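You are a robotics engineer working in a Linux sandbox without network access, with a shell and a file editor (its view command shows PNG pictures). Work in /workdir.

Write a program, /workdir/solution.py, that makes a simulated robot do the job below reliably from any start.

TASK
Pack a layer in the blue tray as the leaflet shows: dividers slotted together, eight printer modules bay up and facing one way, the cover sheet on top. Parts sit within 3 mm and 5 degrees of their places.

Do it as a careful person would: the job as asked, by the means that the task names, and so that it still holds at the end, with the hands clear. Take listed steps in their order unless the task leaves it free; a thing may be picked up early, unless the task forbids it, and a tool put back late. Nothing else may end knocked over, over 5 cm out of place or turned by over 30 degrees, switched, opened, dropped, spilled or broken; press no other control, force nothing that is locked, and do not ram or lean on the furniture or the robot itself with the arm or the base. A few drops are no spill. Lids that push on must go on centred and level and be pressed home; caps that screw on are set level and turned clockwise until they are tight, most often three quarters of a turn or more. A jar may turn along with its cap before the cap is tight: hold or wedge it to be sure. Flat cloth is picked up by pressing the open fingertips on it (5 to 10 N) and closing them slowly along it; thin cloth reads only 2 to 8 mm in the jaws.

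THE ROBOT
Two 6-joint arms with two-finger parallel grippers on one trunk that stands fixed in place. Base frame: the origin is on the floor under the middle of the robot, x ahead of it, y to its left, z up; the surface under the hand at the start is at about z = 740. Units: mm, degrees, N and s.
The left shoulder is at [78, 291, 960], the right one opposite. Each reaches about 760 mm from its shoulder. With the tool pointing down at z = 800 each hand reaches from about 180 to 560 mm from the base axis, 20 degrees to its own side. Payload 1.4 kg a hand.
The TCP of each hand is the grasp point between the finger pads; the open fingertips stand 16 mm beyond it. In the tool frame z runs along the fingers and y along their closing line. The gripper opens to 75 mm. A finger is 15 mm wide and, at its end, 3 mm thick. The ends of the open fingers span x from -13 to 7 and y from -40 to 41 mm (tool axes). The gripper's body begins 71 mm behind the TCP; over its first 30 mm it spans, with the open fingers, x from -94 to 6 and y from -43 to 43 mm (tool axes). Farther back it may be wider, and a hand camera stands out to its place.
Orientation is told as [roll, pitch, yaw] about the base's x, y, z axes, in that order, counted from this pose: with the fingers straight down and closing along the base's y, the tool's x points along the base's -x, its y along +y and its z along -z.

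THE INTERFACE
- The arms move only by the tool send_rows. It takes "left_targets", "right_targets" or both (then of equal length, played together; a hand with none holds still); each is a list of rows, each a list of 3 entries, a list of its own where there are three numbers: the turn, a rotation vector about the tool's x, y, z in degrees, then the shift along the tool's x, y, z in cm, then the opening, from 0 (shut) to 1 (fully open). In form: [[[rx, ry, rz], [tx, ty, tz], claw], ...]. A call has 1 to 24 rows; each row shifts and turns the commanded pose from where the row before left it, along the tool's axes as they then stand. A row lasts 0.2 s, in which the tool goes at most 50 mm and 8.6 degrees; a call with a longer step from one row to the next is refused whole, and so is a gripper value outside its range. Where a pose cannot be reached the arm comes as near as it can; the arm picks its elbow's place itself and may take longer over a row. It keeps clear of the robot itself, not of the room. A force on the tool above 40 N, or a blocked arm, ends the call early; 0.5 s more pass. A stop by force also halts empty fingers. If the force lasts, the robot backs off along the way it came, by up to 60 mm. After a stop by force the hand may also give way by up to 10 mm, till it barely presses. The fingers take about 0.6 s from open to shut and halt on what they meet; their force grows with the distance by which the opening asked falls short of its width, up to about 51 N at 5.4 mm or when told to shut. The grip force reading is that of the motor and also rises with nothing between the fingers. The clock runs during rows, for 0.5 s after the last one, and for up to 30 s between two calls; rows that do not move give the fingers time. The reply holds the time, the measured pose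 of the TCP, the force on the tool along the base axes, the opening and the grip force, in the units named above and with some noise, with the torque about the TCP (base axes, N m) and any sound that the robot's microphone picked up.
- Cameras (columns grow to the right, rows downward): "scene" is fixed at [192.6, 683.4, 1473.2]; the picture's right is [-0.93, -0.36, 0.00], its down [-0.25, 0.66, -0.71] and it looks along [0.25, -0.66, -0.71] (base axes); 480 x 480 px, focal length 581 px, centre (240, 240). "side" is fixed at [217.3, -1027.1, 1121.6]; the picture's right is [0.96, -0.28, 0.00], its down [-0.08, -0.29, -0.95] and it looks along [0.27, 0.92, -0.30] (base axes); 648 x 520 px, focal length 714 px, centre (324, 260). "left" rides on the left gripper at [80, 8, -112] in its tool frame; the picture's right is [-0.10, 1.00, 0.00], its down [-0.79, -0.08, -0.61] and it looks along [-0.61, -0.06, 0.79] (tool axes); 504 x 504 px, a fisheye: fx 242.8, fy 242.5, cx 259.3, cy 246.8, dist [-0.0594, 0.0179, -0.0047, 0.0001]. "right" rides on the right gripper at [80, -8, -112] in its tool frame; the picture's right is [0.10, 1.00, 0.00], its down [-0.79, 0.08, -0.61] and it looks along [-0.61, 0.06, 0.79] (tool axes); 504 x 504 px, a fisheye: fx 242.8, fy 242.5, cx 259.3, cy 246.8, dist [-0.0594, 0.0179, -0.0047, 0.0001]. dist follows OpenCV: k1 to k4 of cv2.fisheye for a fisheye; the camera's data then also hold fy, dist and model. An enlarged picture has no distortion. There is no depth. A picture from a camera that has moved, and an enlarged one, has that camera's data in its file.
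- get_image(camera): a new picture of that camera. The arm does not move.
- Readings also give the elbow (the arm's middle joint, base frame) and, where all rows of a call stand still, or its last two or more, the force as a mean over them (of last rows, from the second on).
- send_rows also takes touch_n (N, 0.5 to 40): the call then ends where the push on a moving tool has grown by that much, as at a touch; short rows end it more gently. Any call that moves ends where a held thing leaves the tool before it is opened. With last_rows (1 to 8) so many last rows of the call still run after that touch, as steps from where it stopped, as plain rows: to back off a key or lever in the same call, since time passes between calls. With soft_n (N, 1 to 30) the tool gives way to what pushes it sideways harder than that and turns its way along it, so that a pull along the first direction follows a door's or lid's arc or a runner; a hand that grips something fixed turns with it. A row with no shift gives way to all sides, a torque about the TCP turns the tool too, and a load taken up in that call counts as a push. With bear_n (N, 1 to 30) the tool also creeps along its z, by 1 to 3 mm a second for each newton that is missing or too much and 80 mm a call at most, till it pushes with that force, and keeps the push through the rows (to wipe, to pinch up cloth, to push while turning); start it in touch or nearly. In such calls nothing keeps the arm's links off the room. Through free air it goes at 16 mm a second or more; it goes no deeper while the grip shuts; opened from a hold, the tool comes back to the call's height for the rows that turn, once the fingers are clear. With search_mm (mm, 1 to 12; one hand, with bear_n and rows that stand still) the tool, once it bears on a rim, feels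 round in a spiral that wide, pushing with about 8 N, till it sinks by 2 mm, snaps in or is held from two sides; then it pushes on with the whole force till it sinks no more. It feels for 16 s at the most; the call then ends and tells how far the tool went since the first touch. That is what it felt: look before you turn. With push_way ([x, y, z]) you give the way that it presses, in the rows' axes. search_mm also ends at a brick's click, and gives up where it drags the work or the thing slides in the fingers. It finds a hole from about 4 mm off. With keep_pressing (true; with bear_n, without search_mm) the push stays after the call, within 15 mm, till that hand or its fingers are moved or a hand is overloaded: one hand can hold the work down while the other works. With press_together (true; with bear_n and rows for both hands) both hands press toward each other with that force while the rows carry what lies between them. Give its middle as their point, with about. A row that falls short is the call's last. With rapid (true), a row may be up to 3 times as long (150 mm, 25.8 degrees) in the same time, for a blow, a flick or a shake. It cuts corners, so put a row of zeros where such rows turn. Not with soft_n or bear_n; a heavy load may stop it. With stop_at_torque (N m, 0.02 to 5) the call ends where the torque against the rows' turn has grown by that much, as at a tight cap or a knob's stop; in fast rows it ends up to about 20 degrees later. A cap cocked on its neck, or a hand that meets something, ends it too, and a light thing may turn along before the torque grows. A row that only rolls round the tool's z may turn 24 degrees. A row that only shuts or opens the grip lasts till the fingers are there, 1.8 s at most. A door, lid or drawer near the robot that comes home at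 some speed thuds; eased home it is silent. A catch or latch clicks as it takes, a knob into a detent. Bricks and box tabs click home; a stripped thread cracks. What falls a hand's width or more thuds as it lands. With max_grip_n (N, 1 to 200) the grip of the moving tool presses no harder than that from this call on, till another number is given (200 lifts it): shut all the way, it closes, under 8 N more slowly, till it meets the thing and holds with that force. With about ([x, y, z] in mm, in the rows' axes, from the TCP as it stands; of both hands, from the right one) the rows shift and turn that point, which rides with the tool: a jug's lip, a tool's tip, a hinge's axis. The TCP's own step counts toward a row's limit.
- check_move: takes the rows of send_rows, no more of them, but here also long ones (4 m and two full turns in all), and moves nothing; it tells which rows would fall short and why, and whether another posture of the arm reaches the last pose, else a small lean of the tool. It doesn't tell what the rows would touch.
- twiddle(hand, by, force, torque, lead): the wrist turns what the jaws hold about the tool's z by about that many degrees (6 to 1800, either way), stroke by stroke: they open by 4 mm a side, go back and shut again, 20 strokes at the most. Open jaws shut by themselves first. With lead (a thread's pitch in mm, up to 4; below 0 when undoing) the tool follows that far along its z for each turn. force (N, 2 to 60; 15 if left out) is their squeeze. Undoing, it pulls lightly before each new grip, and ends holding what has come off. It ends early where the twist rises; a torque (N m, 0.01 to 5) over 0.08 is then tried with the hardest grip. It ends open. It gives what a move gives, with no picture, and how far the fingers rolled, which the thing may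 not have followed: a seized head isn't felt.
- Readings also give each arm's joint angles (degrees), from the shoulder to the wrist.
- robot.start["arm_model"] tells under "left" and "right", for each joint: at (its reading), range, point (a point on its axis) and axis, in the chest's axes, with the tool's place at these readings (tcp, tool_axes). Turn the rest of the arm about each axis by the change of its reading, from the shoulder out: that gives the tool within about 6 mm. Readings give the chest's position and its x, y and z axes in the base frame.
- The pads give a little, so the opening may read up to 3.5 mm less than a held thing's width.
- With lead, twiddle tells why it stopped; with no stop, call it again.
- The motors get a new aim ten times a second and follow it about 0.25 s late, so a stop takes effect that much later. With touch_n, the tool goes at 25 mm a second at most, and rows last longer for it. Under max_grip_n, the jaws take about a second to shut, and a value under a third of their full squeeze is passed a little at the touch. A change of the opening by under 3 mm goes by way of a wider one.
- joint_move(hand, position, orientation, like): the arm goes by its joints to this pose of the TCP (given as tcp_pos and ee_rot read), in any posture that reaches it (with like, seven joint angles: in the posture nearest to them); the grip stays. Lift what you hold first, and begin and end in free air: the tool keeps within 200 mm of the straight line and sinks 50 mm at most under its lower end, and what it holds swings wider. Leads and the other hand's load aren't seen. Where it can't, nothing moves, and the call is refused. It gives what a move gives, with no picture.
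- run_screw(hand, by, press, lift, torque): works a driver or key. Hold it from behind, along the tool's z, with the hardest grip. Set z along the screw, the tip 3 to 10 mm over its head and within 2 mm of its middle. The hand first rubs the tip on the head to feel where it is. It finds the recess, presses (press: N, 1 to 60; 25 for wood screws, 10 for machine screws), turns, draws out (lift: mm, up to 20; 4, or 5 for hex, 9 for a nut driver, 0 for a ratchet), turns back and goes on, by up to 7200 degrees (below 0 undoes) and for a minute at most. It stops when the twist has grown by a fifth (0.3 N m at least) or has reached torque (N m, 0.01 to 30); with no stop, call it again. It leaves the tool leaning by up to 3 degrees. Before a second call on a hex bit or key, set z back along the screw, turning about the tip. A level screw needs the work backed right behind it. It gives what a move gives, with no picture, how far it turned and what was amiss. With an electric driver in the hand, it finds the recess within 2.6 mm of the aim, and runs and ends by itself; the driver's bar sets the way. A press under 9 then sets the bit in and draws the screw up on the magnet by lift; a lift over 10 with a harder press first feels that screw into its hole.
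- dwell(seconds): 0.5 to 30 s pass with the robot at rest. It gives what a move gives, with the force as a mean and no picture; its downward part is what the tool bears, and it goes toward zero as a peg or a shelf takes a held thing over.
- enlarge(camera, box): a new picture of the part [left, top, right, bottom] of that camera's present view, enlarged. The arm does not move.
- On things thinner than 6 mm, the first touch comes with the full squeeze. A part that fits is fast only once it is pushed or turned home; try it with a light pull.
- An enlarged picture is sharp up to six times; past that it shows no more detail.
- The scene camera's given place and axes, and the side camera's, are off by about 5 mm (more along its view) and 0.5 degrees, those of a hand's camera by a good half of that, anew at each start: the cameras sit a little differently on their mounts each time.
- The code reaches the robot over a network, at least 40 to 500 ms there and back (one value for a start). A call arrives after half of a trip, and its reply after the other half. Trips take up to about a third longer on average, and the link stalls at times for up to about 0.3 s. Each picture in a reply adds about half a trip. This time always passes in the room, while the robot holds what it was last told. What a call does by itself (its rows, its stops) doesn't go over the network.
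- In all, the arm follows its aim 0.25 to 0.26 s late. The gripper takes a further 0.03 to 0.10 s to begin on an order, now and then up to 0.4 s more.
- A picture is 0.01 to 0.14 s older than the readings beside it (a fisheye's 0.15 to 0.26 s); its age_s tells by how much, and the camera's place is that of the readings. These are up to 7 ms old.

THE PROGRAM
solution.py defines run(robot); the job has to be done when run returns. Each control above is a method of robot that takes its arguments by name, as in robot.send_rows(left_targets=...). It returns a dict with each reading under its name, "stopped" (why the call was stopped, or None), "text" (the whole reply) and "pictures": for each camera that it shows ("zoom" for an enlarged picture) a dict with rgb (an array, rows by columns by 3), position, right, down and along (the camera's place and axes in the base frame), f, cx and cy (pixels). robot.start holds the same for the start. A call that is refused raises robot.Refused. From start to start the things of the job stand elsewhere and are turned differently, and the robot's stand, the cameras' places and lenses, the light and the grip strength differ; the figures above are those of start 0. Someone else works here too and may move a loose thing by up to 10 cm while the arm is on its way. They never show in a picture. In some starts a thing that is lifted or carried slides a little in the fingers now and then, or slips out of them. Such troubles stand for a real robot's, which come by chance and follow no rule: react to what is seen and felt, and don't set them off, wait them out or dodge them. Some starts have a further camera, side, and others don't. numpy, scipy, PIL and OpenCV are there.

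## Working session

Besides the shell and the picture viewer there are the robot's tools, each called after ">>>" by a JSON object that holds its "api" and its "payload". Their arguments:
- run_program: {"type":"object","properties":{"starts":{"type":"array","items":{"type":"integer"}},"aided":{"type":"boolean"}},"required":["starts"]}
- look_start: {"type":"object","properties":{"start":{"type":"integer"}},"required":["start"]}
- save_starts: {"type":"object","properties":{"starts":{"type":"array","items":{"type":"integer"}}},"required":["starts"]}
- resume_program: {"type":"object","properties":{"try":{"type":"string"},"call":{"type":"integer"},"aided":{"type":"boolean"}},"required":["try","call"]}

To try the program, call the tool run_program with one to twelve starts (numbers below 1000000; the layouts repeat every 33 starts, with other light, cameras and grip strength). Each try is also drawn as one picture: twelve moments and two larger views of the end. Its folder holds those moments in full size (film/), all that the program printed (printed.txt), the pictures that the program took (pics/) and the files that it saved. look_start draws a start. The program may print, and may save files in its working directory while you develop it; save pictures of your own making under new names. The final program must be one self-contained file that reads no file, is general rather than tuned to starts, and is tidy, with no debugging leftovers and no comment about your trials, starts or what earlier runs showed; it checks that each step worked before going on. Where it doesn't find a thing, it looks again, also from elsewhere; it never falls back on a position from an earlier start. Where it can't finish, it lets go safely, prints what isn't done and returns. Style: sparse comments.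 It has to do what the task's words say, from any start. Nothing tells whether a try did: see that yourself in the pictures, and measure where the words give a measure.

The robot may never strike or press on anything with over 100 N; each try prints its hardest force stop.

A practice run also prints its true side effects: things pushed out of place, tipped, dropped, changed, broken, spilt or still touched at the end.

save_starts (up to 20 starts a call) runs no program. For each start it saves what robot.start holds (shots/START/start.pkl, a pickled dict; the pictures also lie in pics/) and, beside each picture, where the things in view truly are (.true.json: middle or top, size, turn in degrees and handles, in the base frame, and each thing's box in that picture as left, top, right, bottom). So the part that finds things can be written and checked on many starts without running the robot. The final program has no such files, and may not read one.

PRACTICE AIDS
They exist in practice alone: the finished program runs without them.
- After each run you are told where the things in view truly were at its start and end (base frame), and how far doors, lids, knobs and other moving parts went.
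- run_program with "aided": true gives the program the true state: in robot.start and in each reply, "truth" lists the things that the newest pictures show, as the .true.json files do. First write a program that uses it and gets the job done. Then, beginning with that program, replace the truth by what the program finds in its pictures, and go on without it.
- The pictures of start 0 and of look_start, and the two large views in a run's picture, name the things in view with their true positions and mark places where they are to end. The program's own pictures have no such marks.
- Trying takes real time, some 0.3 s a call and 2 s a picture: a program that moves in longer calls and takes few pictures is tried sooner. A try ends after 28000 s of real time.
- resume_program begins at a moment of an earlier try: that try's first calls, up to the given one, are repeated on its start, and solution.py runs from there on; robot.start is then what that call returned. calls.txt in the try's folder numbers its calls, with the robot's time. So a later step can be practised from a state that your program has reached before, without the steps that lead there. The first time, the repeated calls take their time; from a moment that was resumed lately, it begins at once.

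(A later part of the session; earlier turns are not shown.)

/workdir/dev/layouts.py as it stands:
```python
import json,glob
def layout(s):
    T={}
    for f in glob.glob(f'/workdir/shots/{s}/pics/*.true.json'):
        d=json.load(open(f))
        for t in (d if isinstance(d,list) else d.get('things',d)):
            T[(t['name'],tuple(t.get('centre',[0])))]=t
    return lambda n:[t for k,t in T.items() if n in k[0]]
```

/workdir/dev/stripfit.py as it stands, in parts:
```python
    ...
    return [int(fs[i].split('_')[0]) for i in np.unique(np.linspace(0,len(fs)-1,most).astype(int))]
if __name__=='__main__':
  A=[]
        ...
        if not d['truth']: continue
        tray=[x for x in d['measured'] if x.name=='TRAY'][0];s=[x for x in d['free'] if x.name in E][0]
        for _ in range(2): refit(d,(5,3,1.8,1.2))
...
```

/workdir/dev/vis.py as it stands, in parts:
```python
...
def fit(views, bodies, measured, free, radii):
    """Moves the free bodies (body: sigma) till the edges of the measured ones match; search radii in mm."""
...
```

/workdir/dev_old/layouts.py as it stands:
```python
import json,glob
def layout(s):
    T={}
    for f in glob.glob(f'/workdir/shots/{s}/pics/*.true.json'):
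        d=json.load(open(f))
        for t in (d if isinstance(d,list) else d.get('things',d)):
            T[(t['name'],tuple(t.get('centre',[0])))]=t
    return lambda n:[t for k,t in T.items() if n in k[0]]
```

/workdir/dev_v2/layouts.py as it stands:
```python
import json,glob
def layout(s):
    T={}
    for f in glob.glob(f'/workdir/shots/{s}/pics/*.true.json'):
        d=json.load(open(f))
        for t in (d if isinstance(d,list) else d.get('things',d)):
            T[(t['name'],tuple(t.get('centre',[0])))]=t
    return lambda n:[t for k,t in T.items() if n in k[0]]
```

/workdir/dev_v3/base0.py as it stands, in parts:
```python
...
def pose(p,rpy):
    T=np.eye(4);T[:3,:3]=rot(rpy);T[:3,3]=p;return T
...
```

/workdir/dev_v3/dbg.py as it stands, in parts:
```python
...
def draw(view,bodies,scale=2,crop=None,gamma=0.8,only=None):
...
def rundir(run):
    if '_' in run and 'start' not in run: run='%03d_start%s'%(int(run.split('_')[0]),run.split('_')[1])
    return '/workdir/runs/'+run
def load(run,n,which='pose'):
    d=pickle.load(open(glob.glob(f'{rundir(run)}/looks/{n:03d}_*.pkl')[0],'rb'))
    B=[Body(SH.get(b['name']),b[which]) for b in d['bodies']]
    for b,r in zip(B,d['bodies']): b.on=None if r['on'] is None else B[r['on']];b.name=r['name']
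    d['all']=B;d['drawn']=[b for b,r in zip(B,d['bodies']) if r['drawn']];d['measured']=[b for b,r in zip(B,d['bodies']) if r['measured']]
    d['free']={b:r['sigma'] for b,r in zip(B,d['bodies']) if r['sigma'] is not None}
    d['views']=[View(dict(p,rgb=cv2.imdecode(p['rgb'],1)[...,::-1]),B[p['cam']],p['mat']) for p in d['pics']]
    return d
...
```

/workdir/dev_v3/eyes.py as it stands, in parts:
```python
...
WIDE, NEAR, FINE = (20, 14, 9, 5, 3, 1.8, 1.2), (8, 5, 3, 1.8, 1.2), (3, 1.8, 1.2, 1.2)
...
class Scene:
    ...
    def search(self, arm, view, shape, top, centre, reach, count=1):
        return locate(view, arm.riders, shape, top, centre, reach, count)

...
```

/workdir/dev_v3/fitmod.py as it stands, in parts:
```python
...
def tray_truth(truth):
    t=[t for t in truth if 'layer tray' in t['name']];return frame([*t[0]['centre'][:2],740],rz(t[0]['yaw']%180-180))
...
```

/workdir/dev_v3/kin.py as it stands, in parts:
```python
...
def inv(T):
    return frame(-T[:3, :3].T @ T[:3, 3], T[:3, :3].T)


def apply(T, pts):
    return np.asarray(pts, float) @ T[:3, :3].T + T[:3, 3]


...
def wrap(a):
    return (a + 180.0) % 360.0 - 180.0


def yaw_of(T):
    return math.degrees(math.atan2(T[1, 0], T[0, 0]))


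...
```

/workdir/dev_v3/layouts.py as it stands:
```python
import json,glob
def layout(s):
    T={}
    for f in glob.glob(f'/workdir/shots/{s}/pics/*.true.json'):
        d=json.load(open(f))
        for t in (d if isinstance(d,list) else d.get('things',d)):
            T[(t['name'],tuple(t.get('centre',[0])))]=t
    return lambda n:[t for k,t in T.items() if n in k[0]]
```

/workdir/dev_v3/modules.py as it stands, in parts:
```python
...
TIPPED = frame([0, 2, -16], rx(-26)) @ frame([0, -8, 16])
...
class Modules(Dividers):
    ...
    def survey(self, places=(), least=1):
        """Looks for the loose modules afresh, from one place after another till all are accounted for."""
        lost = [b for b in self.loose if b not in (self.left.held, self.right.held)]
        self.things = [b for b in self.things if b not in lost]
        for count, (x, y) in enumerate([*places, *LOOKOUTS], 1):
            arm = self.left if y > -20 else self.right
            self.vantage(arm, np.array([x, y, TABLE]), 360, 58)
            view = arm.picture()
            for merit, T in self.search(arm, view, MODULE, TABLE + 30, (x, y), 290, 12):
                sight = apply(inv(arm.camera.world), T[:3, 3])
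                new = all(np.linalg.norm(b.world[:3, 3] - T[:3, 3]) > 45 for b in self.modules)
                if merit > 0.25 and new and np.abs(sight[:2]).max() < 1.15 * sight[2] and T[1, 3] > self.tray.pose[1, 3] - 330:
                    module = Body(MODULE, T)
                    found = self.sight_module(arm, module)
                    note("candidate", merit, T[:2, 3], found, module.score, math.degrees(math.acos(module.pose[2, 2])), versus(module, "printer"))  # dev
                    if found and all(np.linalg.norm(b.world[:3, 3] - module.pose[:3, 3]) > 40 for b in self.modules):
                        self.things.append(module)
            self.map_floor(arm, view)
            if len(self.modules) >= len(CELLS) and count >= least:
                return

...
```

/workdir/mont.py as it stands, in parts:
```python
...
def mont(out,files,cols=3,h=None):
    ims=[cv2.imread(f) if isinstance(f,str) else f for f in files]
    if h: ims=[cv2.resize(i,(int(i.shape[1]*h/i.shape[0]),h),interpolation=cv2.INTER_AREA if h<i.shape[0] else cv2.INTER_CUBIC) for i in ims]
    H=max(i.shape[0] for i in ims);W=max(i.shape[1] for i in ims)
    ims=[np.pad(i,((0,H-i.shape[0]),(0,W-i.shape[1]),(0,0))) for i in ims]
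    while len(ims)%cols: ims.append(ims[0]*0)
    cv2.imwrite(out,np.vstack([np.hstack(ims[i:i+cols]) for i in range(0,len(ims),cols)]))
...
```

```bash
cd /workdir; cat > dev/t.py <<'E'
import sys;sys.path.insert(0,'/workdir/dev')
from stripfit import *
from layouts import layout
for run in ('19_101','19_112','19_99','19_107','19_102','19_120'):
    fs=sorted(os.listdir(rundir(run)+'/looks'),key=lambda f:int(f.split('_')[0]));print(run);L=layout(int(run[3:])%33)
    known=[np.array(t['centre'][:2]) for t in L('printer')+L('cover sheet')]
    for f in fs:
        d=pickle.load(open(rundir(run)+'/looks/'+f,'rb'));T=tray_truth(d['truth']) if any('layer tray' in t['name'] for t in d['truth']) else None
        for t in d['truth'] or []:
            if 'printer' in t['name'] and t['centre'][2]<762 or 'cover sheet' in t['name'] and t['centre'][2]<778:
                c=np.array(t['centre'][:2])
                if T is None or np.all(np.abs(apply(inv(T),t['centre'])[:2])<(170,80)):continue
                if min(np.linalg.norm(c-k) for k in known)>8: print('  ',f,d['call'],t['name'][:20],c,t['yaw'],t['tilt']);known.append(c)
    os.system(f"grep MOVE {rundir(run)}/log.txt | grep relay | cut -c1-120 | head -8")
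E
python dev/t.py; grep -h -A12 STOPPED runs/019_start*/log.txt | grep -iE 'stopped|sound|thud' | cut -c1-220; grep -h SOUND runs/019*/log.txt | cut -c1-200 | head
```

```text
[1903 2863] MOVE 6 left relay 1.0 [557.6  102.41 760.86] 117.66 grip 3.5 1.0 [250.  -20.  756.5]
[2366 3618] MOVE 0 left relay 1.0 [561.22 214.06 761.46] 112.24 grip 3.5 1.0 [265.  -20.  756.5]
[2373 3631] MOVE 0 left relay 1.0 [561.22 214.06 761.46] 112.24 grip 3.5 1.0 [265.  -20.  756.5]
[2380 3643] MOVE 0 left relay 1.0 [561.22 214.06 761.46] 112.24 grip 3.5 1.0 [265.  -20.  756.5]
[2387 3654] MOVE 0 left relay 1.0 [561.22 214.06 761.46] 112.24 grip 3.5 1.0 [265.  -20.  756.5]
[362 547] MOVE 0 left relay 0.0 [360.51 348.48 761.97] 179.91 grip 3.5 0.0 [340.   -5.  756.5]
[943 1586] MOVE 5 right relay 0 [ 450.94 -243.25  820.6 ] -87.26 grip 13.9 0 [325.   -5.  756.5]
[618 711] MOVE 0 left relay 0.0 [352.35 342.41 764.33] 67.59 grip 3.5 0.0 [340.   25.  756.5]
[1045 1260] MOVE 1 left relay 0.0 [360.27 177.32 764.07] 145.02 grip 3.5 0.0 [340.   25.  756.5]
[1814 1972] MOVE 4 left relay 0.0 [472.39 387.45 760.6 ] -72.83 grip 3.5 0.0 [340.   25.  756.5]
[1874 2071] MOVE 4 right relay 0 [ 543.21 -266.62  824.06] -88.52 grip 3.4 0 [340.   25.  756.5]
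[2031 2220] MOVE 5 left relay 0.0 [585.43 333.46 763.69] 38.12 grip 3.5 0.0 [340.   25.  756.5]
[2109 2358] MOVE 5 right relay 0 [ 541.14 -179.35  806.51] -84.09 grip 3.2 0 [340.   25.  756.5]
[2270 2508] MOVE 5 left relay 2.0 [597.44 124.78 761.73] 42.8 grip 3.5 2.0 [340.   25.  756.5]
[2612 2956] MOVE 7 left relay 21.62 [751.57 163.41 762.6 ] -121.84 grip 3.5 16.9 [340.   25.  756.5]
19_101
   514_module.pkl 572 finished printer mod [178.  98.] -72.0 0
   514_module.pkl 572 finished printer mod [366. 196.] 6.0 26
   514_module.pkl 572 finished printer mod [398.  81.] -94.0 0
   514_module.pkl 572 finished printer mod [553.  96.] 130.0 3
   514_module.pkl 572 finished printer mod [472.  98.] 81.0 26
   796_module.pkl 798 finished printer mod [159. 222.] -80.0 0
   796_module.pkl 798 finished printer mod [359. 267.] 5.0 0
   796_module.pkl 798 finished printer mod [451. 181.] 72.0 26
   2605_module.pkl 1925 finished printer mod [243. -24.] 2.0 0
   3332_module.pkl 2411 finished printer mod [257. -24.] -1.0 0
   3372_find.pkl 2496 finished printer mod [252. -33.] -2.0 0
19_112
   323_module.pkl 385 finished printer mod [333.  -8.] 1.0 0
   367_module.pkl 532 finished printer mod [322. -13.] -1.0 0
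   613_module.pkl 778 finished printer mod [265.  29.] 0.0 0
   1099_module.pkl 1074 finished printer mod [454. 275.] -158.0 0
19_99
   383_module.pkl 457 finished printer mod [280.  95.] 102.0 6
   716_module.pkl 735 finished printer mod [465. 329.] 2.0 0
19_107
   1040_module.pkl 955 finished printer mod [326.  -9.] -41.0 6
   1389_module.pkl 1207 finished printer mod [508.  27.] 92.0 180
   1494_find.pkl 1296 finished printer mod [538. 140.] -88.0 0
19_102
   170_find.pkl 111 spare printer module [ 497. -665.] -80.0 0
   509_module.pkl 640 finished printer mod [394.  58.] 4.0 0
   820_module.pkl 838 finished printer mod [381.  43.] -1.0 0
   1115_module.pkl 1067 finished printer mod [330.  27.] 3.0 0
   1172_module.pkl 1213 finished printer mod [316.  11.] -7.0 14
19_120
[2149 3375] STOPPED clock: 3374.6
[2368 3625] STOPPED clock: 3625.2
[1407 1985] STOPPED clock: 1984.8
```

```bash
cd /workdir; for s in 99 101 107 112 102 120; do echo == $s; grep -h '   packed' runs/019_start$s/log.txt | sed -E 's/.*\] \[ *[0-9.]+ +[0-9.]+ +[0-9.]+ *\] //' | tr -d '.' | sed -E 's/\[ */[/g; s/ +/ /g' | tr '/' '|' | grep -oE '\[[-0-9 ]+\]\|[-0-9]+\|[0-9]+' | awk '!s[$0]++' | head -24 | tr '\n' ' '; echo; done; grep -h 'gripped\|   held\|at module' runs/019_start{99,107,112,102}/log.txt | grep -A2 'at module' | cut -c1-170 | head -50
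```

```text
== 99
[125 38 20]|-1|0 [124 38 20]|-1|0 [-40 38 20]|5|0 [125 37 20]|-1|0 [-42 37 20]|3|0 [-124 34 20]|3|0 [126 -37 20]|0|0 [127 -37 20]|0|0 [-124 39 20]|-4|0 [-40 -38 20]|0|1 [-123 -33 20]|1|0 [-43 37 20]|3|0 [-125 39 20]|-4|0 [-41 -38 20]|0|0 
== 101
[122 36 20]|1|0 [-37 38 20]|0|0 [122 38 20]|2|0 [-120 29 32]|80|24 [123 -36 20]|1|0 [124 37 20]|2|0 [-120 33 31]|90|22 [124 -33 20]|1|0 [122 38 20]|-4|0 [-136 29 32]|77|26 [41 -38 20]|1|0 [122 -34 20]|2|0 [121 37 20]|-4|0 [-128 34 31]|90|19 [-124 -33 20]|1|0 [39 -32 20]|1|0 
== 107
[122 37 20]|1|0 [-123 35 20]|2|0 [122 38 20]|-1|0 [124 -30 20]|2|0 [-43 -34 20]|0|0 [-123 37 20]|2|0 [122 39 20]|1|0 [123 -35 20]|0|0 
== 112
[126 39 20]|-1|0 [121 37 20]|0|0 [-122 38 20]|1|0 [121 39 20]|1|0 [127 -31 20]|1|0 [-41 -33 20]|4|0 
== 102
[120 41 20]|2|0 [119 41 20]|2|0 [121 41 20]|2|0 [38 40 20]|1|0 [126 37 29]|6|15 [39 40 20]|1|0 [125 37 29]|6|15 [43 40 20]|3|0 [-40 34 20]|2|0 [124 37 29]|6|15 [44 40 20]|3|0 [-39 34 20]|2|0 [124 -34 20]|2|0 [44 37 20]|-1|0 [122 34 20]|4|0 [42 -31 21]|-1|3 [123 -35 20]|1|0 [45 38 20]|-1|0 [-39 35 20]|2|0 [123 35 20]|4|0 [44 -32 31]|9|18 [-45 -31 20]|0|0 [-41 -33 20]|1|0 [-41 -31 20]|1|0 
== 120
[122 36 20]|1|0 [123 37 20]|1|0 [122 37 20]|1|0 [123 -32 22]|-2|26 [41 34 20]|-1|0 [40 33 20]|1|0 [39 34 20]|0|0 [40 35 20]|2|0 [41 32 20]|0|0 [39 35 20]|0|0 [123 -31 22]|-2|26 [40 34 20]|1|0 [41 35 20]|0|0 [39 35 20]|1|0 [39 36 20]|0|0 [40 35 20]|1|0 [40 35 20]|0|0 [39 36 20]|2|0 [38 34 20]|1|0 [39 37 20]|0|0 [38 36 20]|2|0 [40 36 20]|1|0 [124 -31 22]|-2|26 [39 36 20]|1|0 
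[240 414]    at module [ 6.87 -5.69  3.24  1.78  2.84  0.23] [0.96 0.72 0.7 ] vs truth [ 1.74 -2.15  8.14] yaw -0.3 tilt 0
[244 422]    gripped 3.2 [ 0.76 -0.07  0.21  0.19 -0.07  0.07]
[246 424]    held [-0.52 -0.22 -0.67  0.44  0.19  0.17] [0.97 0.75 0.68]
[358 590]    at module [-9.7  -3.2   1.03 -0.91 -0.59  0.18] [0.32 0.78 0.52] vs truth [ 1.42 -1.87  9.02] yaw -0.6 tilt 22
[361 597]    gripped 2.6 [ 0.93  1.29 -0.18 -0.06  0.02 -0.06]
[363 599]    held [ 1.25 -0.57 -1.79 -2.69  0.14  0.3 ] [0.92 0.91 0.95]
[457 809]    at module [-5.11 -0.56 -7.    0.94  1.41  1.08] [0.84 0.62 0.61] vs truth [-3.97  5.58  1.21] yaw 0.3 tilt 0
[460 816]    gripped 3.5 [ 0.25 -0.54  0.19  0.11  0.03 -0.06]
[462 818]    held [-0.86 -1.01 -0.14 -0.    0.19 -0.13] [0.89 0.81 0.7 ]
[588 1015]    at module [ 0.39 -1.99 -7.32  0.53  1.13  0.03] [0.68 0.66 0.62] vs truth [-4.92 -1.62  2.14] yaw -0.2 tilt 0
[591 1022]    gripped 3.4 [-0.09 -0.22  0.74 -0.19 -0.2   0.19]
[593 1024]    held [ 1.21  1.61 -1.46  0.58 -1.22 -3.43] [0.85 0.69 0.57]
[735 1304]    at module [-6.68 -3.58  3.76 -0.86 -5.    0.95] [0.97 0.74 0.66] vs truth [-4.35  0.72  2.79] yaw -0.6 tilt 0
[741 1315]    gripped 3.4 [ 0.19 -0.63 -1.26  0.11  0.01  0.04]
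[743 1317]    held [-0.35 -0.71 -2.91  1.07  0.32  0.47] [0.71 0.73 0.64]
[871 1514]    at module [ 5.16  1.6   1.25  0.43 -0.85 -0.12] [0.93 0.99 0.92] vs truth [ 2.16 -1.42 11.59] yaw -0.7 tilt 6
[874 1520]    gripped 17.5 [-1.22 -0.12  0.74 -0.07 -0.24  0.07]
[876 1522]    held [-1.92  0.53 -2.29 -0.25  0.09 -0.97] [0.73 0.96 0.81]
[1109 1834]    at module [  1.78  -6.88   4.52 -18.66  -0.82  -0.62] [0.58 0.46 0.42] vs truth [-5.09 -0.05  8.54] yaw -1.6 tilt 0
[1565 2381]    at module [ 0.74 -1.03 -6.    0.3  -0.33 -0.13] [0.84 0.91 0.86] vs truth [-5.79 -0.99  1.95] yaw -0.7 tilt 0
[1571 2393]    gripped 17.2 [-5.57 -3.42 -2.67  0.33 -1.52 -0.75]
[1573 2395]    held [-2.05  1.89 -6.4   5.62  2.38 -0.2 ] [0.85 0.87 0.68]
[1906 2826]    at module [-7.13 -0.83 -1.93  1.32 -0.57 -1.1 ] [0.78 0.67 0.68] vs truth [ 1.21 -2.06  4.54] yaw -1.0 tilt 0
[2006 2946]    at module [ 3.54 -7.34  4.71 -2.79  0.58 -0.01] [0.48 0.62 0.56] vs truth [-7.92 -5.67 13.15] yaw 0.2 tilt 0
[2009 2952]    gripped 3.5 [-0.52  0.95  0.62 -0.25  0.03 -0.1 ]
[2011 2954]    held [ 4.85  1.72 -1.16 -2.72  0.89  1.7 ] [0.61 0.83 0.8 ]
--
[229 368]    at module [10.1   1.89  5.31  0.65 -1.49 -0.26] [0.95 0.71 0.65] vs truth [-5.37  5.62  6.67] yaw 0.6 tilt 0
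[233 375]    gripped 3.5 [ 1.09 -0.68 -0.26  0.16  0.12 -0.04]
[235 377]    held [ 0.96 -0.12 -0.77 -0.14 -0.11 -0.03] [0.91 0.81 0.74]
[277 441]    at module [-0.21 -3.39  2.51  2.16 -0.93 -1.1 ] [0.79 0.62 0.67] vs truth [-3.2   5.01  7.13] yaw -0.9 tilt 0
[281 449]    gripped 3.4 [-0.33  0.66 -0.09 -0.17  0.49 -0.14]
[291 468]    at module [-2.84 -3.19 -0.56 -2.43 -2.08 -1.69] [0.98 0.76 0.7 ] vs truth [-5.91  6.94  8.02] yaw 0.6 tilt 0
[295 476]    gripped 3.5 [-0.29  0.49  0.1   0.42  0.34 -0.08]
[297 477]    held [-0.62 -1.99 -1.39  0.39  0.83  0.1 ] [0.97 0.77 0.7 ]
[463 762]    at module [ 3.26  1.31 -0.66  0.8  -0.24 -0.09] [0.94 0.77 0.73] vs truth [-4.88  5.78  7.12] yaw 0.4 tilt 0
[470 775]    gripped 3.4 [-2.33  1.74 -1.38 -0.11  0.03  0.03]
[472 777]    held [ 0.97 -3.35 -2.7  -0.53 -0.43 -0.06] [0.96 0.81 0.74]
[571 986]    at module [ 13.68  -2.62 -12.22  -3.08 -26.45   0.38] [0.95 0.72 0.69] vs truth [-4.82  3.2   6.51] yaw 0.9 tilt 0
[574 990]    at module [-2.71 -0.97  1.98 -0.14 -0.41  0.16] [0.62 0.37 0.42] vs truth [-5.89  5.87  8.5 ] yaw 1.1 tilt 0
[580 1001]    gripped 3.3 [-0.96  0.29 -1.02 -0.27 -0.37  0.12]
[582 1003]    held [ 1.   -0.55 -3.72 -0.04 -0.33 -0.09] [0.96 0.79 0.71]
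[662 1113]    at module [10.02  5.27  4.06 -0.42  0.19  1.55] [0.97 0.76 0.7 ] vs truth [-6.75  5.42  4.79] yaw 1.4 tilt 0
[664 1116]    at module [-1.31 -1.51  0.09  0.27 -0.39  0.1 ] [0.86 0.74 0.68] vs truth [-8.22  6.76  4.89] yaw 1.5 tilt 0
[670 1126]    gripped 3.2 [-2.26  1.41 -0.97 -0.36 -0.61  0.16]
[672 1128]    held [ 1.18 -1.71 -2.73  1.8  -0.01 -0.  ] [0.88 0.85 0.72]
[714 1204]    at module [ 0.31 -1.15  2.92 -1.68  0.41 -0.17] [0.71 0.8  0.86] vs truth [-1.48  3.18  7.37] yaw 0.3 tilt 0
[718 1214]    gripped 3.2 [ 0.08  0.35 -0.26 -0.23 -0.05 -0.02]
[720 1216]    held [ 1.19  1.25 -2.72  1.16 -0.45 -0.09] [0.72 0.79 0.72]
[879 1452]    at module [ 1.44 -0.26 -2.75  1.26 -0.96  0.43] [0.69 0.93 0.85] vs truth [-1.74  2.31  6.1 ] yaw 0.4 tilt 0
```

```bash
cd /workdir; for s in 99 101 107 112 102 120; do echo == $s; awk '/STEP finding the cover/{exit} /candidate|vantage/' runs/019_start$s/log.txt | sed -E 's/^\[[0-9]+ [0-9]+\] //; s/candidate //; s/vs truth//' | cut -c1-100; done 2>&1 | head -130
```

```text
== 99
vantage left 360 58 163.44
1.36 [347.5 259. ] True 0.87 0.92  [-1.25  2.02  7.08] yaw -1.2 tilt 0
1.33 [268.  94.] True 0.63 21.97  [-1.91  8.9   7.07] yaw -1.1 tilt 22
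1.32 [490.  341.5] True 0.88 0.35  [-4.61 -1.35  9.61] yaw -0.5 tilt 0
1.28 [449.5 103. ] True 0.85 2.31  [-3.72  4.76  4.59] yaw -0.6 tilt 0
1.21 [608.5 343. ] True 0.6 1.87  [-3.64 -1.86  6.47] yaw 0.3 tilt 0
1.19 [241. 217.] True 0.62 22.03  [1.07 6.38 6.92] yaw -0.8 tilt 23
0.97 [460.  233.5] True 0.9 0.59  [-3.17  1.    8.83] yaw -0.9 tilt 0
0.84 [719.5 155.5] False 0.16 0.0  [-13.5  14.5   1. ] yaw 13.5 tilt 0
0.79 [692.5 121. ] False 0.1 0.0  [-40.5 -20.    1. ] yaw -1.5 tilt 0
vantage left 360 50 165.96
1.29 [729.  142.5] True 0.85 1.14  [-7.2   2.39  5.78] yaw -0.9 tilt 0
0.81 [834.  -16.5] False 0.22 0.0  [ 101.  -157.5    1. ] yaw 36.0 tilt 0
0.66 [805.5 -49.5] False 0.3 0.0  [  72.5 -190.5    1. ] yaw 36.0 tilt 0
vantage right 360 58 -138.37
0.75 [231.   76.5] False 0.12 0.0  [-42.   -9.5  -3. ] yaw 0.5 tilt 22
0.6 [198.  229.5] False 0.04 0.0  [-43.   22.5  -3. ] yaw 10.0 tilt 23
0.57 [337.5 -72. ] False 0.15 0.0  [  64.5 -158.    -3. ] yaw -7.0 tilt 22
0.55 [ 342. -126.] False 0.08 0.0  [  69. -212.   -3.] yaw 0.5 tilt 22
0.54 [ 178.5 -150. ] False 0.03 0.0  [ -94.5 -236.    -3. ] yaw -22.0 tilt 22
0.51 [513.  229.5] False 0.16 0.0  [58.  -6.5 -2. ] yaw -11.0 tilt 0
0.47 [334.5 -31.5] False 0.07 0.0  [  61.5 -117.5   -3. ] yaw 0.5 tilt 22
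== 101
vantage left 360 58 163.44
1.36 [371.5 190. ] True 0.73 2.08  [3.17 3.05 6.89] yaw 0.1 tilt 0
1.34 [544.   74.5] True 0.67 2.68  [-0.21 -0.52  5.01] yaw -0.2 tilt 3
1.27 [328.  -33.5] False 0.52 0.0  [ 3.   2.5 -2. ] yaw 0.5 tilt 0
1.25 [191.5  85. ] False 0.38 0.0  [ 5.5  9.  -2. ] yaw -2.5 tilt 0
1.17 [565. 208.] True 0.82 0.15  [ 4.78 -2.66  3.28] yaw -1.2 tilt 0
0.97 [413.5  91. ] True 0.9 0.68  [2.32 4.25 7.48] yaw -1.1 tilt 0
0.94 [581.5 370. ] False 0.21 0.0  [ 21.5 157.    1. ] yaw 67.0 tilt 0
0.88 [476.5 -47. ] False 0.53 0.0  [-2.5  1.  -2. ] yaw 0.5 tilt 7
0.87 [304.   -0.5] False 0.13 0.0  [-21.   35.5  -2. ] yaw 0.5 tilt 0
0.78 [436.  -42.5] False 0.12 0.0  [-43.    5.5  -2. ] yaw 0.5 tilt 7
vantage left 360 50 165.96
1.31 [477.  -40.5] True 0.67 7.83  [-0.14  7.13  0.56] yaw -1.0 tilt 7
1.05 [612.  388.5] False 0.03 0.0  [ 52.  175.5   1. ] yaw -23.0 tilt 0
0.87 [ 654.  -139.5] False 0.19 0.0  [175.  -91.5  -2. ] yaw 53.0 tilt 7
0.76 [547.5 298.5] False 0.06 0.0  [-12.5  85.5   1. ] yaw 67.0 tilt 0
0.75 [507. 300.] False 0.09 0.0  [-53.  87.   1.] yaw 67.0 tilt 0
0.71 [453.  84.] False 0.09 0.0  [48. -2. -2.] yaw -3.5 tilt 0
0.7 [589.5 298.5] False 0.05 0.0  [29.5 85.5  1. ] yaw 67.0 tilt 0
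vantage right 360 58 -138.37
1.32 [333.  -31.5] True 0.91 0.76  [ 1.58 -4.06 12.4 ] yaw -0.3 tilt 0
1.26 [ 202.5 -111. ] False 0.15 0.0  [7.5 3.  1. ] yaw -0.5 tilt 0
1.24 [196.5  84. ] False 0.33 0.0  [10.5  8.  -2. ] yaw -2.5 tilt 0
0.76 [ 244.5 -103.5] False 0.29 0.0  [49.5 10.5  1. ] yaw -0.5 tilt 0
0.71 [310.5   4.5] False 0.03 0.0  [-14.5  40.5  -2. ] yaw 0.5 tilt 0
0.7 [238.5  91.5] False 0.16 0.0  [52.5 15.5 -2. ] yaw -2.5 tilt 0
0.7 [465.   91.5] False 0.24 0.0  [60.   5.5 -2. ] yaw -3.5 tilt 0
vantage left 360 66 167.2
1.23 [193.   80.5] False 0.3 0.0  [ 7.   4.5 -2. ] yaw -2.5 tilt 0
0.93 [548.5 260.5] False 0.19 0.0  [-11.5  47.5   1. ] yaw 67.0 tilt 0
0.91 [302.5  -0.5] False 0.24 0.0  [-22.5  35.5  -2. ] yaw 0.5 tilt 0
0.87 [182.5 476.5] False 0.07 0.0  [-184.5  289.5    1. ] yaw -72.5 tilt 0
0.81 [311.5 494.5] False 0.12 0.0  [-55.5 307.5   1. ] yaw -5.0 tilt 0
0.8 [269.5 494.5] False 0.06 0.0  [-97.5 307.5   1. ] yaw -5.0 tilt 0
0.78 [310.  452.5] False 0.07 0.0  [-57.  265.5   1. ] yaw -5.0 tilt 0
vantage left 360 50 -174.9
1.07 [548. 257.] False 0.07 0.0  [-12.  44.   1.] yaw 67.0 tilt 0
1.06 [494.  429.5] False 0.1 0.0  [-66.  216.5   1. ] yaw 67.0 tilt 0
0.96 [608. 299.] False 0.16 0.0  [48. 86.  1.] yaw 67.0 tilt 0
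0.89 [528.5 339.5] False 0.36 0.0  [-31.5 126.5   1. ] yaw 67.0 tilt 0
0.87 [588.5 255.5] False 0.14 0.0  [28.5 42.5  1. ] yaw 67.0 tilt 0
0.87 [536.  429.5] False 0.1 0.0  [-24.  216.5   1. ] yaw 67.0 tilt 0
0.81 [611. 386.] False 0.21 0.0  [ 51. 173.   1.] yaw 67.0 tilt 0
0.8 [530. 299.] False 0.17 0.0  [-30.  86.   1.] yaw 67.0 tilt 0
0.79 [506. 257.] False 0.05 0.0  [-54.  44.   1.] yaw 67.0 tilt 0
vantage left 360 42 151.03
0.66 [455.   81.5] False 0.22 0.0  [50.  -4.5 -2. ] yaw -3.5 tilt 0
0.63 [ 825.5 -289. ] False 0.18 0.0  [ 346.5 -241.    -2. ] yaw 60.5 tilt 7
0.6 [ 792.5 -265. ] False 0.16 0.0  [ 313.5 -217.    -2. ] yaw 60.5 tilt 7
0.59 [ 675.5 -133. ] False 0.16 0.0  [196.5 -85.   -2. ] yaw 60.5 tilt 7
vantage left 360 58 -167.8
1.03 [530.5 426.5] False 0.06 0.0  [-29.5 213.5   1. ] yaw 67.0 tilt 0
0.93 [649.  381.5] False 0.24 0.0  [ 89.  168.5   1. ] yaw 67.0 tilt 0
0.91 [571. 425.] False 0.06 0.0  [ 11. 212.   1.] yaw 67.0 tilt 0
0.89 [577.  336.5] False 0.29 0.0  [ 17.  123.5   1. ] yaw 67.0 tilt 0
0.86 [577. 383.] False 0.15 0.0  [ 17. 170.   1.] yaw 67.0 tilt 0
0.84 [286. 548.] False 0.12 0.0  [-81. 361.   1.] yaw -5.0 tilt 0
0.84 [239.5 546.5] False 0.13 0.0  [-127.5  359.5    1. ] yaw -5.0 tilt 0
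0.8 [314.5 498.5] False 0.13 0.0  [-52.5 311.5   1. ] yaw -5.0 tilt 0
vantage left 360 58 126.87
1.22 [198.  78.] False 0.3 0.0  [12.  2. -2.] yaw -2.5 tilt 0
0.83 [ 247.5 -115.5] False 0.11 0.0  [52.5 -1.5  1. ] yaw -0.5 tilt 0
0.81 [ 205.5 -117. ] False 0.55 0.0  [10.5 -3.   1. ] yaw -0.5 tilt 0
0.69 [241.5  76.5] False 0.11 0.0  [55.5  0.5 -2. ] yaw -2.5 tilt 0
== 107
vantage left 360 58 163.44
1.36 [343. 205.] True 0.86 3.01  [-14.7    7.89   4.99] yaw 0.3 tilt 3
1.35 [346.   41.5] False 0.38 0.0  [-9.  11.5 -2. ] yaw -2.0 tilt 0
1.31 [520. 145.] True 0.82 1.37  [-15.87  10.58   4.91] yaw 0.6 tilt 0
1.26 [256. -86.] False 0.41 0.0  [-7. 12.  1.] yaw -4.5 tilt 0
1.23 [641.5 100. ] True 0.8 0.75  [-18.96  11.04   2.27] yaw 0.0 tilt 0
1.02 [521.5  50.5] True 0.71 0.51  [-12.55  11.27   0.48] yaw -0.1 tilt 0
0.96 [388.  40.] False 0.24 0.0  [33. 10. -2.] yaw -2.0 tilt 0
0.88 [617.5 446.5] False 0.21 0.0  [ 61.5 210.5   1. ] yaw -11.0 tilt 0
0.8 [535. 241.] True 0.83 0.37  [-18.46   7.17   5.21] yaw 0.0 tilt 0
vantage left 360 50 165.96
1.35 [436.5  48. ] True 0.83 1.19  [-7.41 15.79  1.57] yaw 0.8 tilt 0
0.91 [ 675.  -109.5] False 0.09 0.0  [  14.  -198.5    1. ] yaw 9.5 tilt 0
0.71 [562.5 148.5] False 0.24 0.0  [33.5 13.5 -2. ] yaw -1.0 tilt 0
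0.69 [565.5  42. ] False 0.09 0.0  [34.5  9.  -2. ] yaw -4.5 tilt 0
0.68 [ 645.  -139.5] False 0.2 0.0  [ 114.  -172.5   -2. ] yaw 55.5 tilt 0
vantage right 360 58 -138.37
1.36 [265.5 -94.5] True 0.68 3.28  [1.09 3.15 7.06] yaw 1.3 tilt 0
1.27 [360.   43.5] True 0.64 3.41  [-2.53  4.32  8.58] yaw 2.3 tilt 0
0.68 [582.  157.5] False 0.19 0.0  [53.  22.5 -2. ] yaw -1.0 tilt 0
0.61 [585.  60.] False 0.39 0.0  [54. 27. -2.] yaw -4.5 tilt 0
== 112
vantage left 360 58 163.44
1.38 [362.5 349. ] True 0.68 0.82  [ 4.87 -1.04  6.21] yaw -1.0 tilt 0
1.32 [370.  254.5] True 0.86 1.26  [2.57 1.23 6.59] yaw -1.1 tilt 0
1.31 [473.5 125.5] True 0.81 1.49  [-0.35  3.47  3.07] yaw -1.6 tilt 0
1.3 [359.5 149.5] True 0.82 0.97  [1.27 5.53 5.39] yaw -0.7 tilt 0
1.29 [613. 145.] True 0.83 2.36  [-3.84  2.97  5.14] yaw -1.0 tilt 3
0.8 [472.  269.5] True 0.94 1.0  [-0.2  -0.8   6.76] yaw -0.9 tilt 0
0.78 [719.5 169. ] False 0.11 0.0  [-38.5   5.    1. ] yaw -10.0 tilt 0
vantage left 360 50 165.96
1.34 [759. 162.] True 0.75 0.31  [-3.48  0.3   8.97] yaw -0.6 tilt 0
0.72 [762. 120.] False 0.06 0.0  [  4. -44.   1.] yaw -2.5 tilt 0
0.72 [640.5 183. ] False 0.06 0.0  [30.5 39.  -1. ] yaw -1.0 tilt 3
0.52 [799.5 156. ] False 0.12 0.0  [41.5 -8.   1. ] yaw -10.0 tilt 0
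vantage right 360 58 -138.37
0.8 [196.5 216. ] False 0.17 0.0  [-28.5 -45.   -1. ] yaw 7.0 tilt 26
0.66 [237. 228.] False 0.11 0.0  [ 12. -33.  -1.] yaw 7.0 tilt 26
0.56 [ 342. -171.] False 0.19 0.0  [ -14. -318.   -2.] yaw 40.5 tilt 0
0.54 [ 346.5 -121.5] False 0.24 0.0  [  -9.5 -268.5   -2. ] yaw 40.5 tilt 0
0.51 [ 183.  -142.5] False 0.11 0.0  [-173.  -289.5   -2. ] yaw 70.5 tilt 0
```

```bash
cd /workdir; cat > dev/survfit.py <<'E'
import sys;sys.path.insert(0,'/workdir/dev')
from stripfit import *
from modules import *
import re
def cases():
  for run in ('19_101','19_107','19_99','19_112','19_102','19_120'):
    last=[];
    for l in open(rundir(run)+'/log.txt'):
        if 'STEP finding the cover' in l: break
        m=re.search(r'look (\d+) module',l)
        if m: last.append(int(m.group(1)))
        if 'candidate' in l:
            err=np.array(re.search(r'vs truth \[(.*?)\]',l).group(1).split(),float)
            yield run,last[0],float(l.split()[3]),'True' in l,np.linalg.norm(err[:2])<22
            last=[]
if __name__=='__main__':
  ims=[]
  for run,n,merit,found,real in cases():
    if not real and merit<.85: continue
    d=load(run,n,'before');m=d['measured'][0];up=m.pose.copy();best=[]
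    for g in (up,up@TIPPED):
        m.pose=g;fit(d['views'],d['drawn'],[m],{m:np.array([8,8,4,6,5,8.])},(12,)+NEAR);best.append((m.score,m.pose,m.shares,m.seen))
    s,m.pose,sh,seen=max(best,key=lambda b:b[0]);t=min((t for t in d['truth'] if 'printer' in t['name']),key=lambda t:np.linalg.norm(t['centre']-m.pose[:3,3]))
    if real and s<.75 or not real and s>.3:
        print(run,n,merit,found,real,sh,seen,m.pose[:3,3]-t['centre'],round(wrap(yaw_of(m.pose)-t['yaw'])),round(math.degrees(math.acos(m.pose[2,2]))),t['tilt'])
        if real: ims.append(draw(d['views'][0],d['drawn'],1,only=[m],gamma=.6));cv2.putText(ims[-1],'%s %d %.2f'%(run,n,s),(8,34),0,1,(0,255,255),2)
    else: print('%s%.2f'%('+' if real else '-',s),end=' ')
  mont('m.png',ims[:12],4,480)
E
sed -i 's/^TIPPED = .*/TIPPED = frame([0, 9, -16], rx(-26)) @ frame([0, -9, 16])/' dev/modules.py; python dev/survfit.py
```

```text
+0.92 +0.83 19_101 22 1.27 False True [0.56 0.87 0.89] 148 [ 2.07  1.58 -2.57] -2 2 0
19_101 25 1.25 False True [0.69 0.76 0.74] 153 [ 4.68  5.02 -0.93] -1 1 0
+0.88 +0.92 -0.21 +0.85 -0.24 +0.85 -0.25 -0.16 +0.94 19_101 66 1.26 False True [0.4  0.8  0.71] 173 [5.96 2.58 0.09] 0 0 0
19_101 69 1.24 False True [0.71 0.76 0.76] 185 [7.63 2.56 3.4 ] 0 1 0
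19_101 84 1.23 False True [0.57 0.65 0.67] 164 [ 4.75  5.32 -0.99] -1 1 0
-0.18 -0.26 -0.07 -0.07 -0.13 -0.18 -0.26 -0.12 -0.12 -0.10 19_101 147 0.93 False False [0.31 0.39 0.4 ] 172 [ 93.37 164.73   8.88] -115 25 0
-0.10 -0.21 -0.19 19_101 168 1.22 False True [0.45 0.69 0.65] 185 [ 9.99 -0.61  0.69] -1 2 0
19_101 174 0.81 False True [0.66 0.96 0.79] 97 [ 7.61 -0.93  2.29] 0 1 0
+0.93 +0.91 +0.95 19_107 23 1.26 False True [0.69 0.75 0.81] 181 [-9.32  7.64 -4.84] 0 1 0
+0.91 +0.78 -0.27 -0.20 +0.89 +0.90 -0.15 +0.88 +0.94 +0.95 19_99 17 1.33 True True [0.63 0.87 0.74] 182 [-0.45  5.09 -1.99] -1 17 22
+0.94 +0.93 +0.98 19_99 25 1.19 True True [0.83 0.66 0.55] 195 [0.63 5.61 1.16] -1 10 23
+0.95 19_99 29 0.84 False True [0.36 0.33 0.42] 159 [-13.07  -1.96   5.19] 7 13 0
+0.96 +0.84 +0.89 +0.96 +0.97 +0.86 +0.95 +0.87 +0.82 -0.16 19_102 16 1.36 True True [0.23 0.74 0.3 ] 164 [10.97 -6.5   2.  ] -2 11 26
+0.94 19_102 20 1.3 True True [0.38 0.81 0.4 ] 138 [  8.5  -13.48  -2.29] -2 20 27
+0.76 +0.84 +0.97 -0.13 19_102 41 1.3 False True [0.92 0.74 0.82] 154 [ 13.35 -14.8   -1.37] -1 0 0
+0.82 -0.12 +0.88 +0.75 -0.12 +0.96 +0.86 +0.96 +0.97 +0.76 +0.82 +0.97 -0.05 19_120 36 1.35 True True [0.37 0.89 0.76] 159 [-7.61  7.09 -6.09] 1 3 0
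19_120 64 1.34 False True [0.73 0.96 0.94] 181 [-13.32   7.05   3.09] 0 5 4
-0.11 
```

View /workdir/m.png

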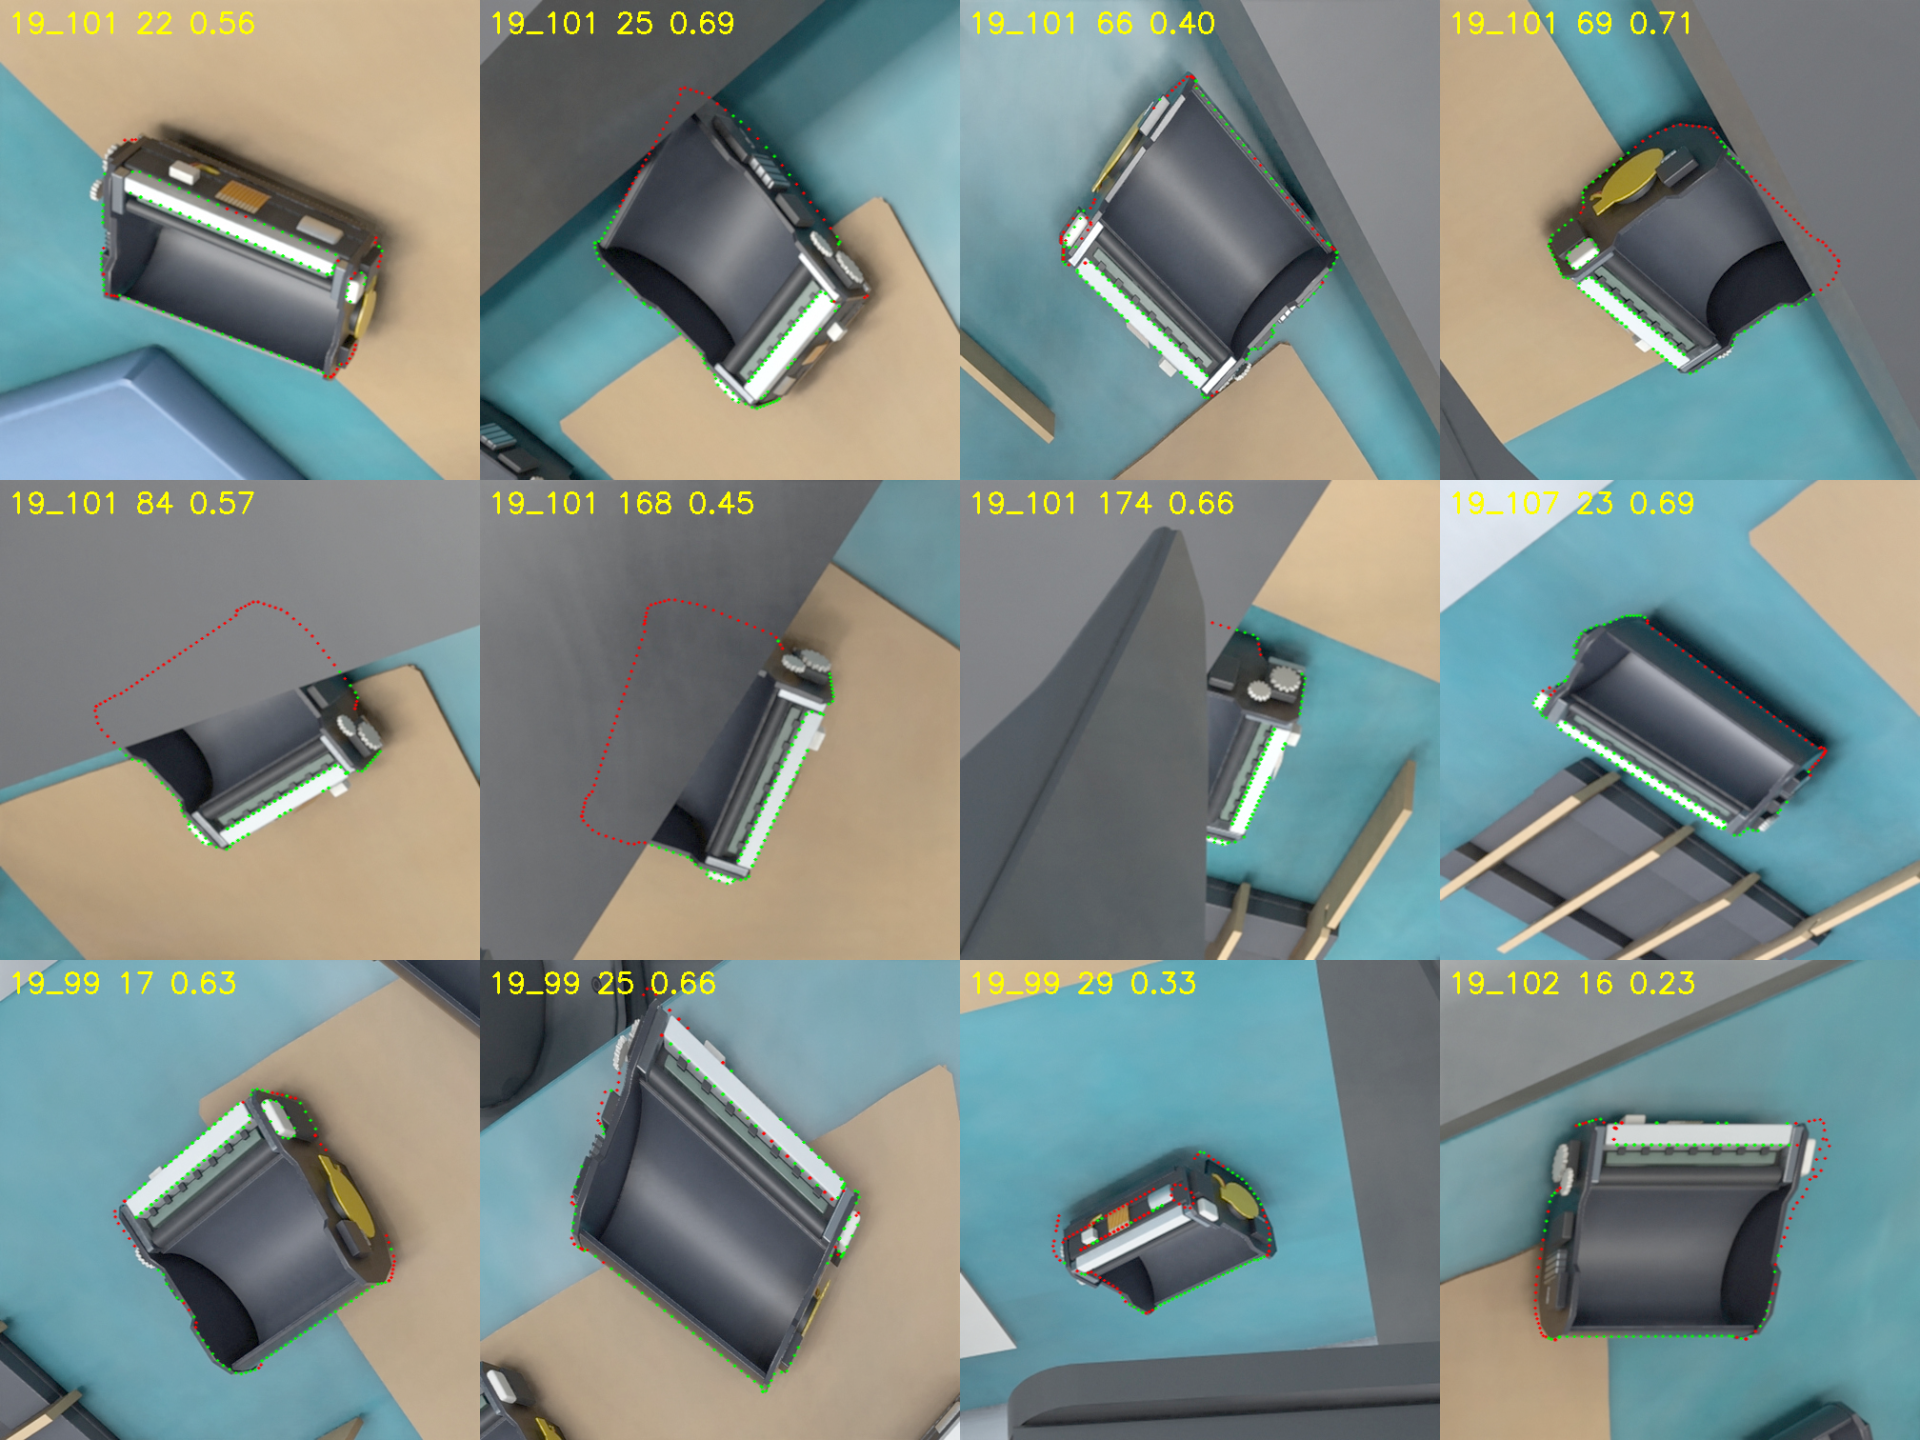

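```bash
cd /workdir; python dev/cellfit.py 0.3 0.5
```

```text
019_start102 1194 2 [ 0.93 -0.22  0.19 -0.01 -0.3  -0.85  0.62  0.93  0.92  0.92] 227
019_start102 2501 4 [-1.92 -0.92  0.01 -0.24 -0.23 -0.47  0.52  0.74  0.7   0.94] 219
019_start102 2851 5 [ 0.99  1.36 -0.8   0.54 -0.11 -0.26  0.61  0.97  0.85  0.96] 228
019_start102 3266 6 [ 0.18 -0.33  0.16  0.07 -0.03 -0.05  0.4   0.94  0.89  0.96] 227
019_start107 126 0 [-0.   -0.13  0.1  -0.06 -0.18  0.35  0.62  0.96  0.41  0.79] 221
019_start112 2375 6 [-0.31  0.3  -0.04  0.1   0.16 -0.31  0.6   0.94  0.89  0.93] 234
019_start120 833 1 [ 0.58  0.88  0.17  0.18  0.07 -0.12  0.68  0.97  0.94  0.93] 232
019_start120 913 1 [-1.21  0.6   0.06  0.1   0.    0.25  0.38  0.93  0.95  0.96] 189
019_start120 987 1 [ 0.15  0.44  0.1  -0.04  0.   -0.45  0.6   0.95  0.91  0.96] 158
019_start120 1010 1 [-0.49  0.26  0.13 -0.04  0.01 -0.32  0.51  0.96  0.93  0.95] 222
019_start120 1114 1 [ 0.19 -0.13  0.12  0.08  0.03 -0.14  0.69  0.93  0.95  0.92] 182
019_start120 1139 1 [ 0.11  0.38  0.16 -0.06 -0.05  0.07  0.65  0.95  0.93  0.97] 210
019_start120 1242 1 [ 0.35  0.01  0.12  0.    0.03 -0.    0.69  0.96  0.93  0.95] 222
019_start120 1316 1 [ 0.49 -0.37  0.12  0.11  0.1  -0.22  0.64  0.94  0.93  0.96] 214
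019_start120 1375 1 [-0.1  -0.07  0.09  0.01 -0.02 -0.49  0.8   0.94  0.92  0.97] 185
019_start120 1454 1 [-1.45  0.05  0.14  0.06  0.09  0.27  0.46  0.94  0.95  0.93] 220
019_start120 1465 2 [-3.14 -0.65  0.03  0.02 -0.15  0.3   0.39  0.89  0.92  0.97] 128
019_start120 1694 3 [-0.57 -0.47 -0.05 -0.01  0.06  0.87  0.58  0.97  0.98  0.66] 194
019_start120 2410 1 [-0.14  0.18  0.03 -0.04  0.06 -0.09  0.65  0.81  0.96  0.95] 81
019_start120 2866 0 [-0.03 -0.84  0.1   0.11  0.12 -0.34  0.74  0.95  0.4   0.96] 217
019_start120 2873 1 [ 0.82 -0.96  0.05 -0.07  0.11 -1.04  0.69  0.88  0.98  0.96] 88
019_start99 757 3 [ 0.26 -1.01  0.05 -0.11  0.28  1.    0.59  0.96  0.98  0.88] 213
85 
 [[-1.22 -1.32 -0.   -0.09 -0.17 -0.67  0.51  0.88  0.32  0.71]
 [ 0.02 -0.25  0.09  0.05 -0.01 -0.08  0.77  0.96  0.91  0.95]
 [ 0.81  0.64  0.3   0.27  0.13  0.58  0.94  0.98  0.98  0.98]]
```

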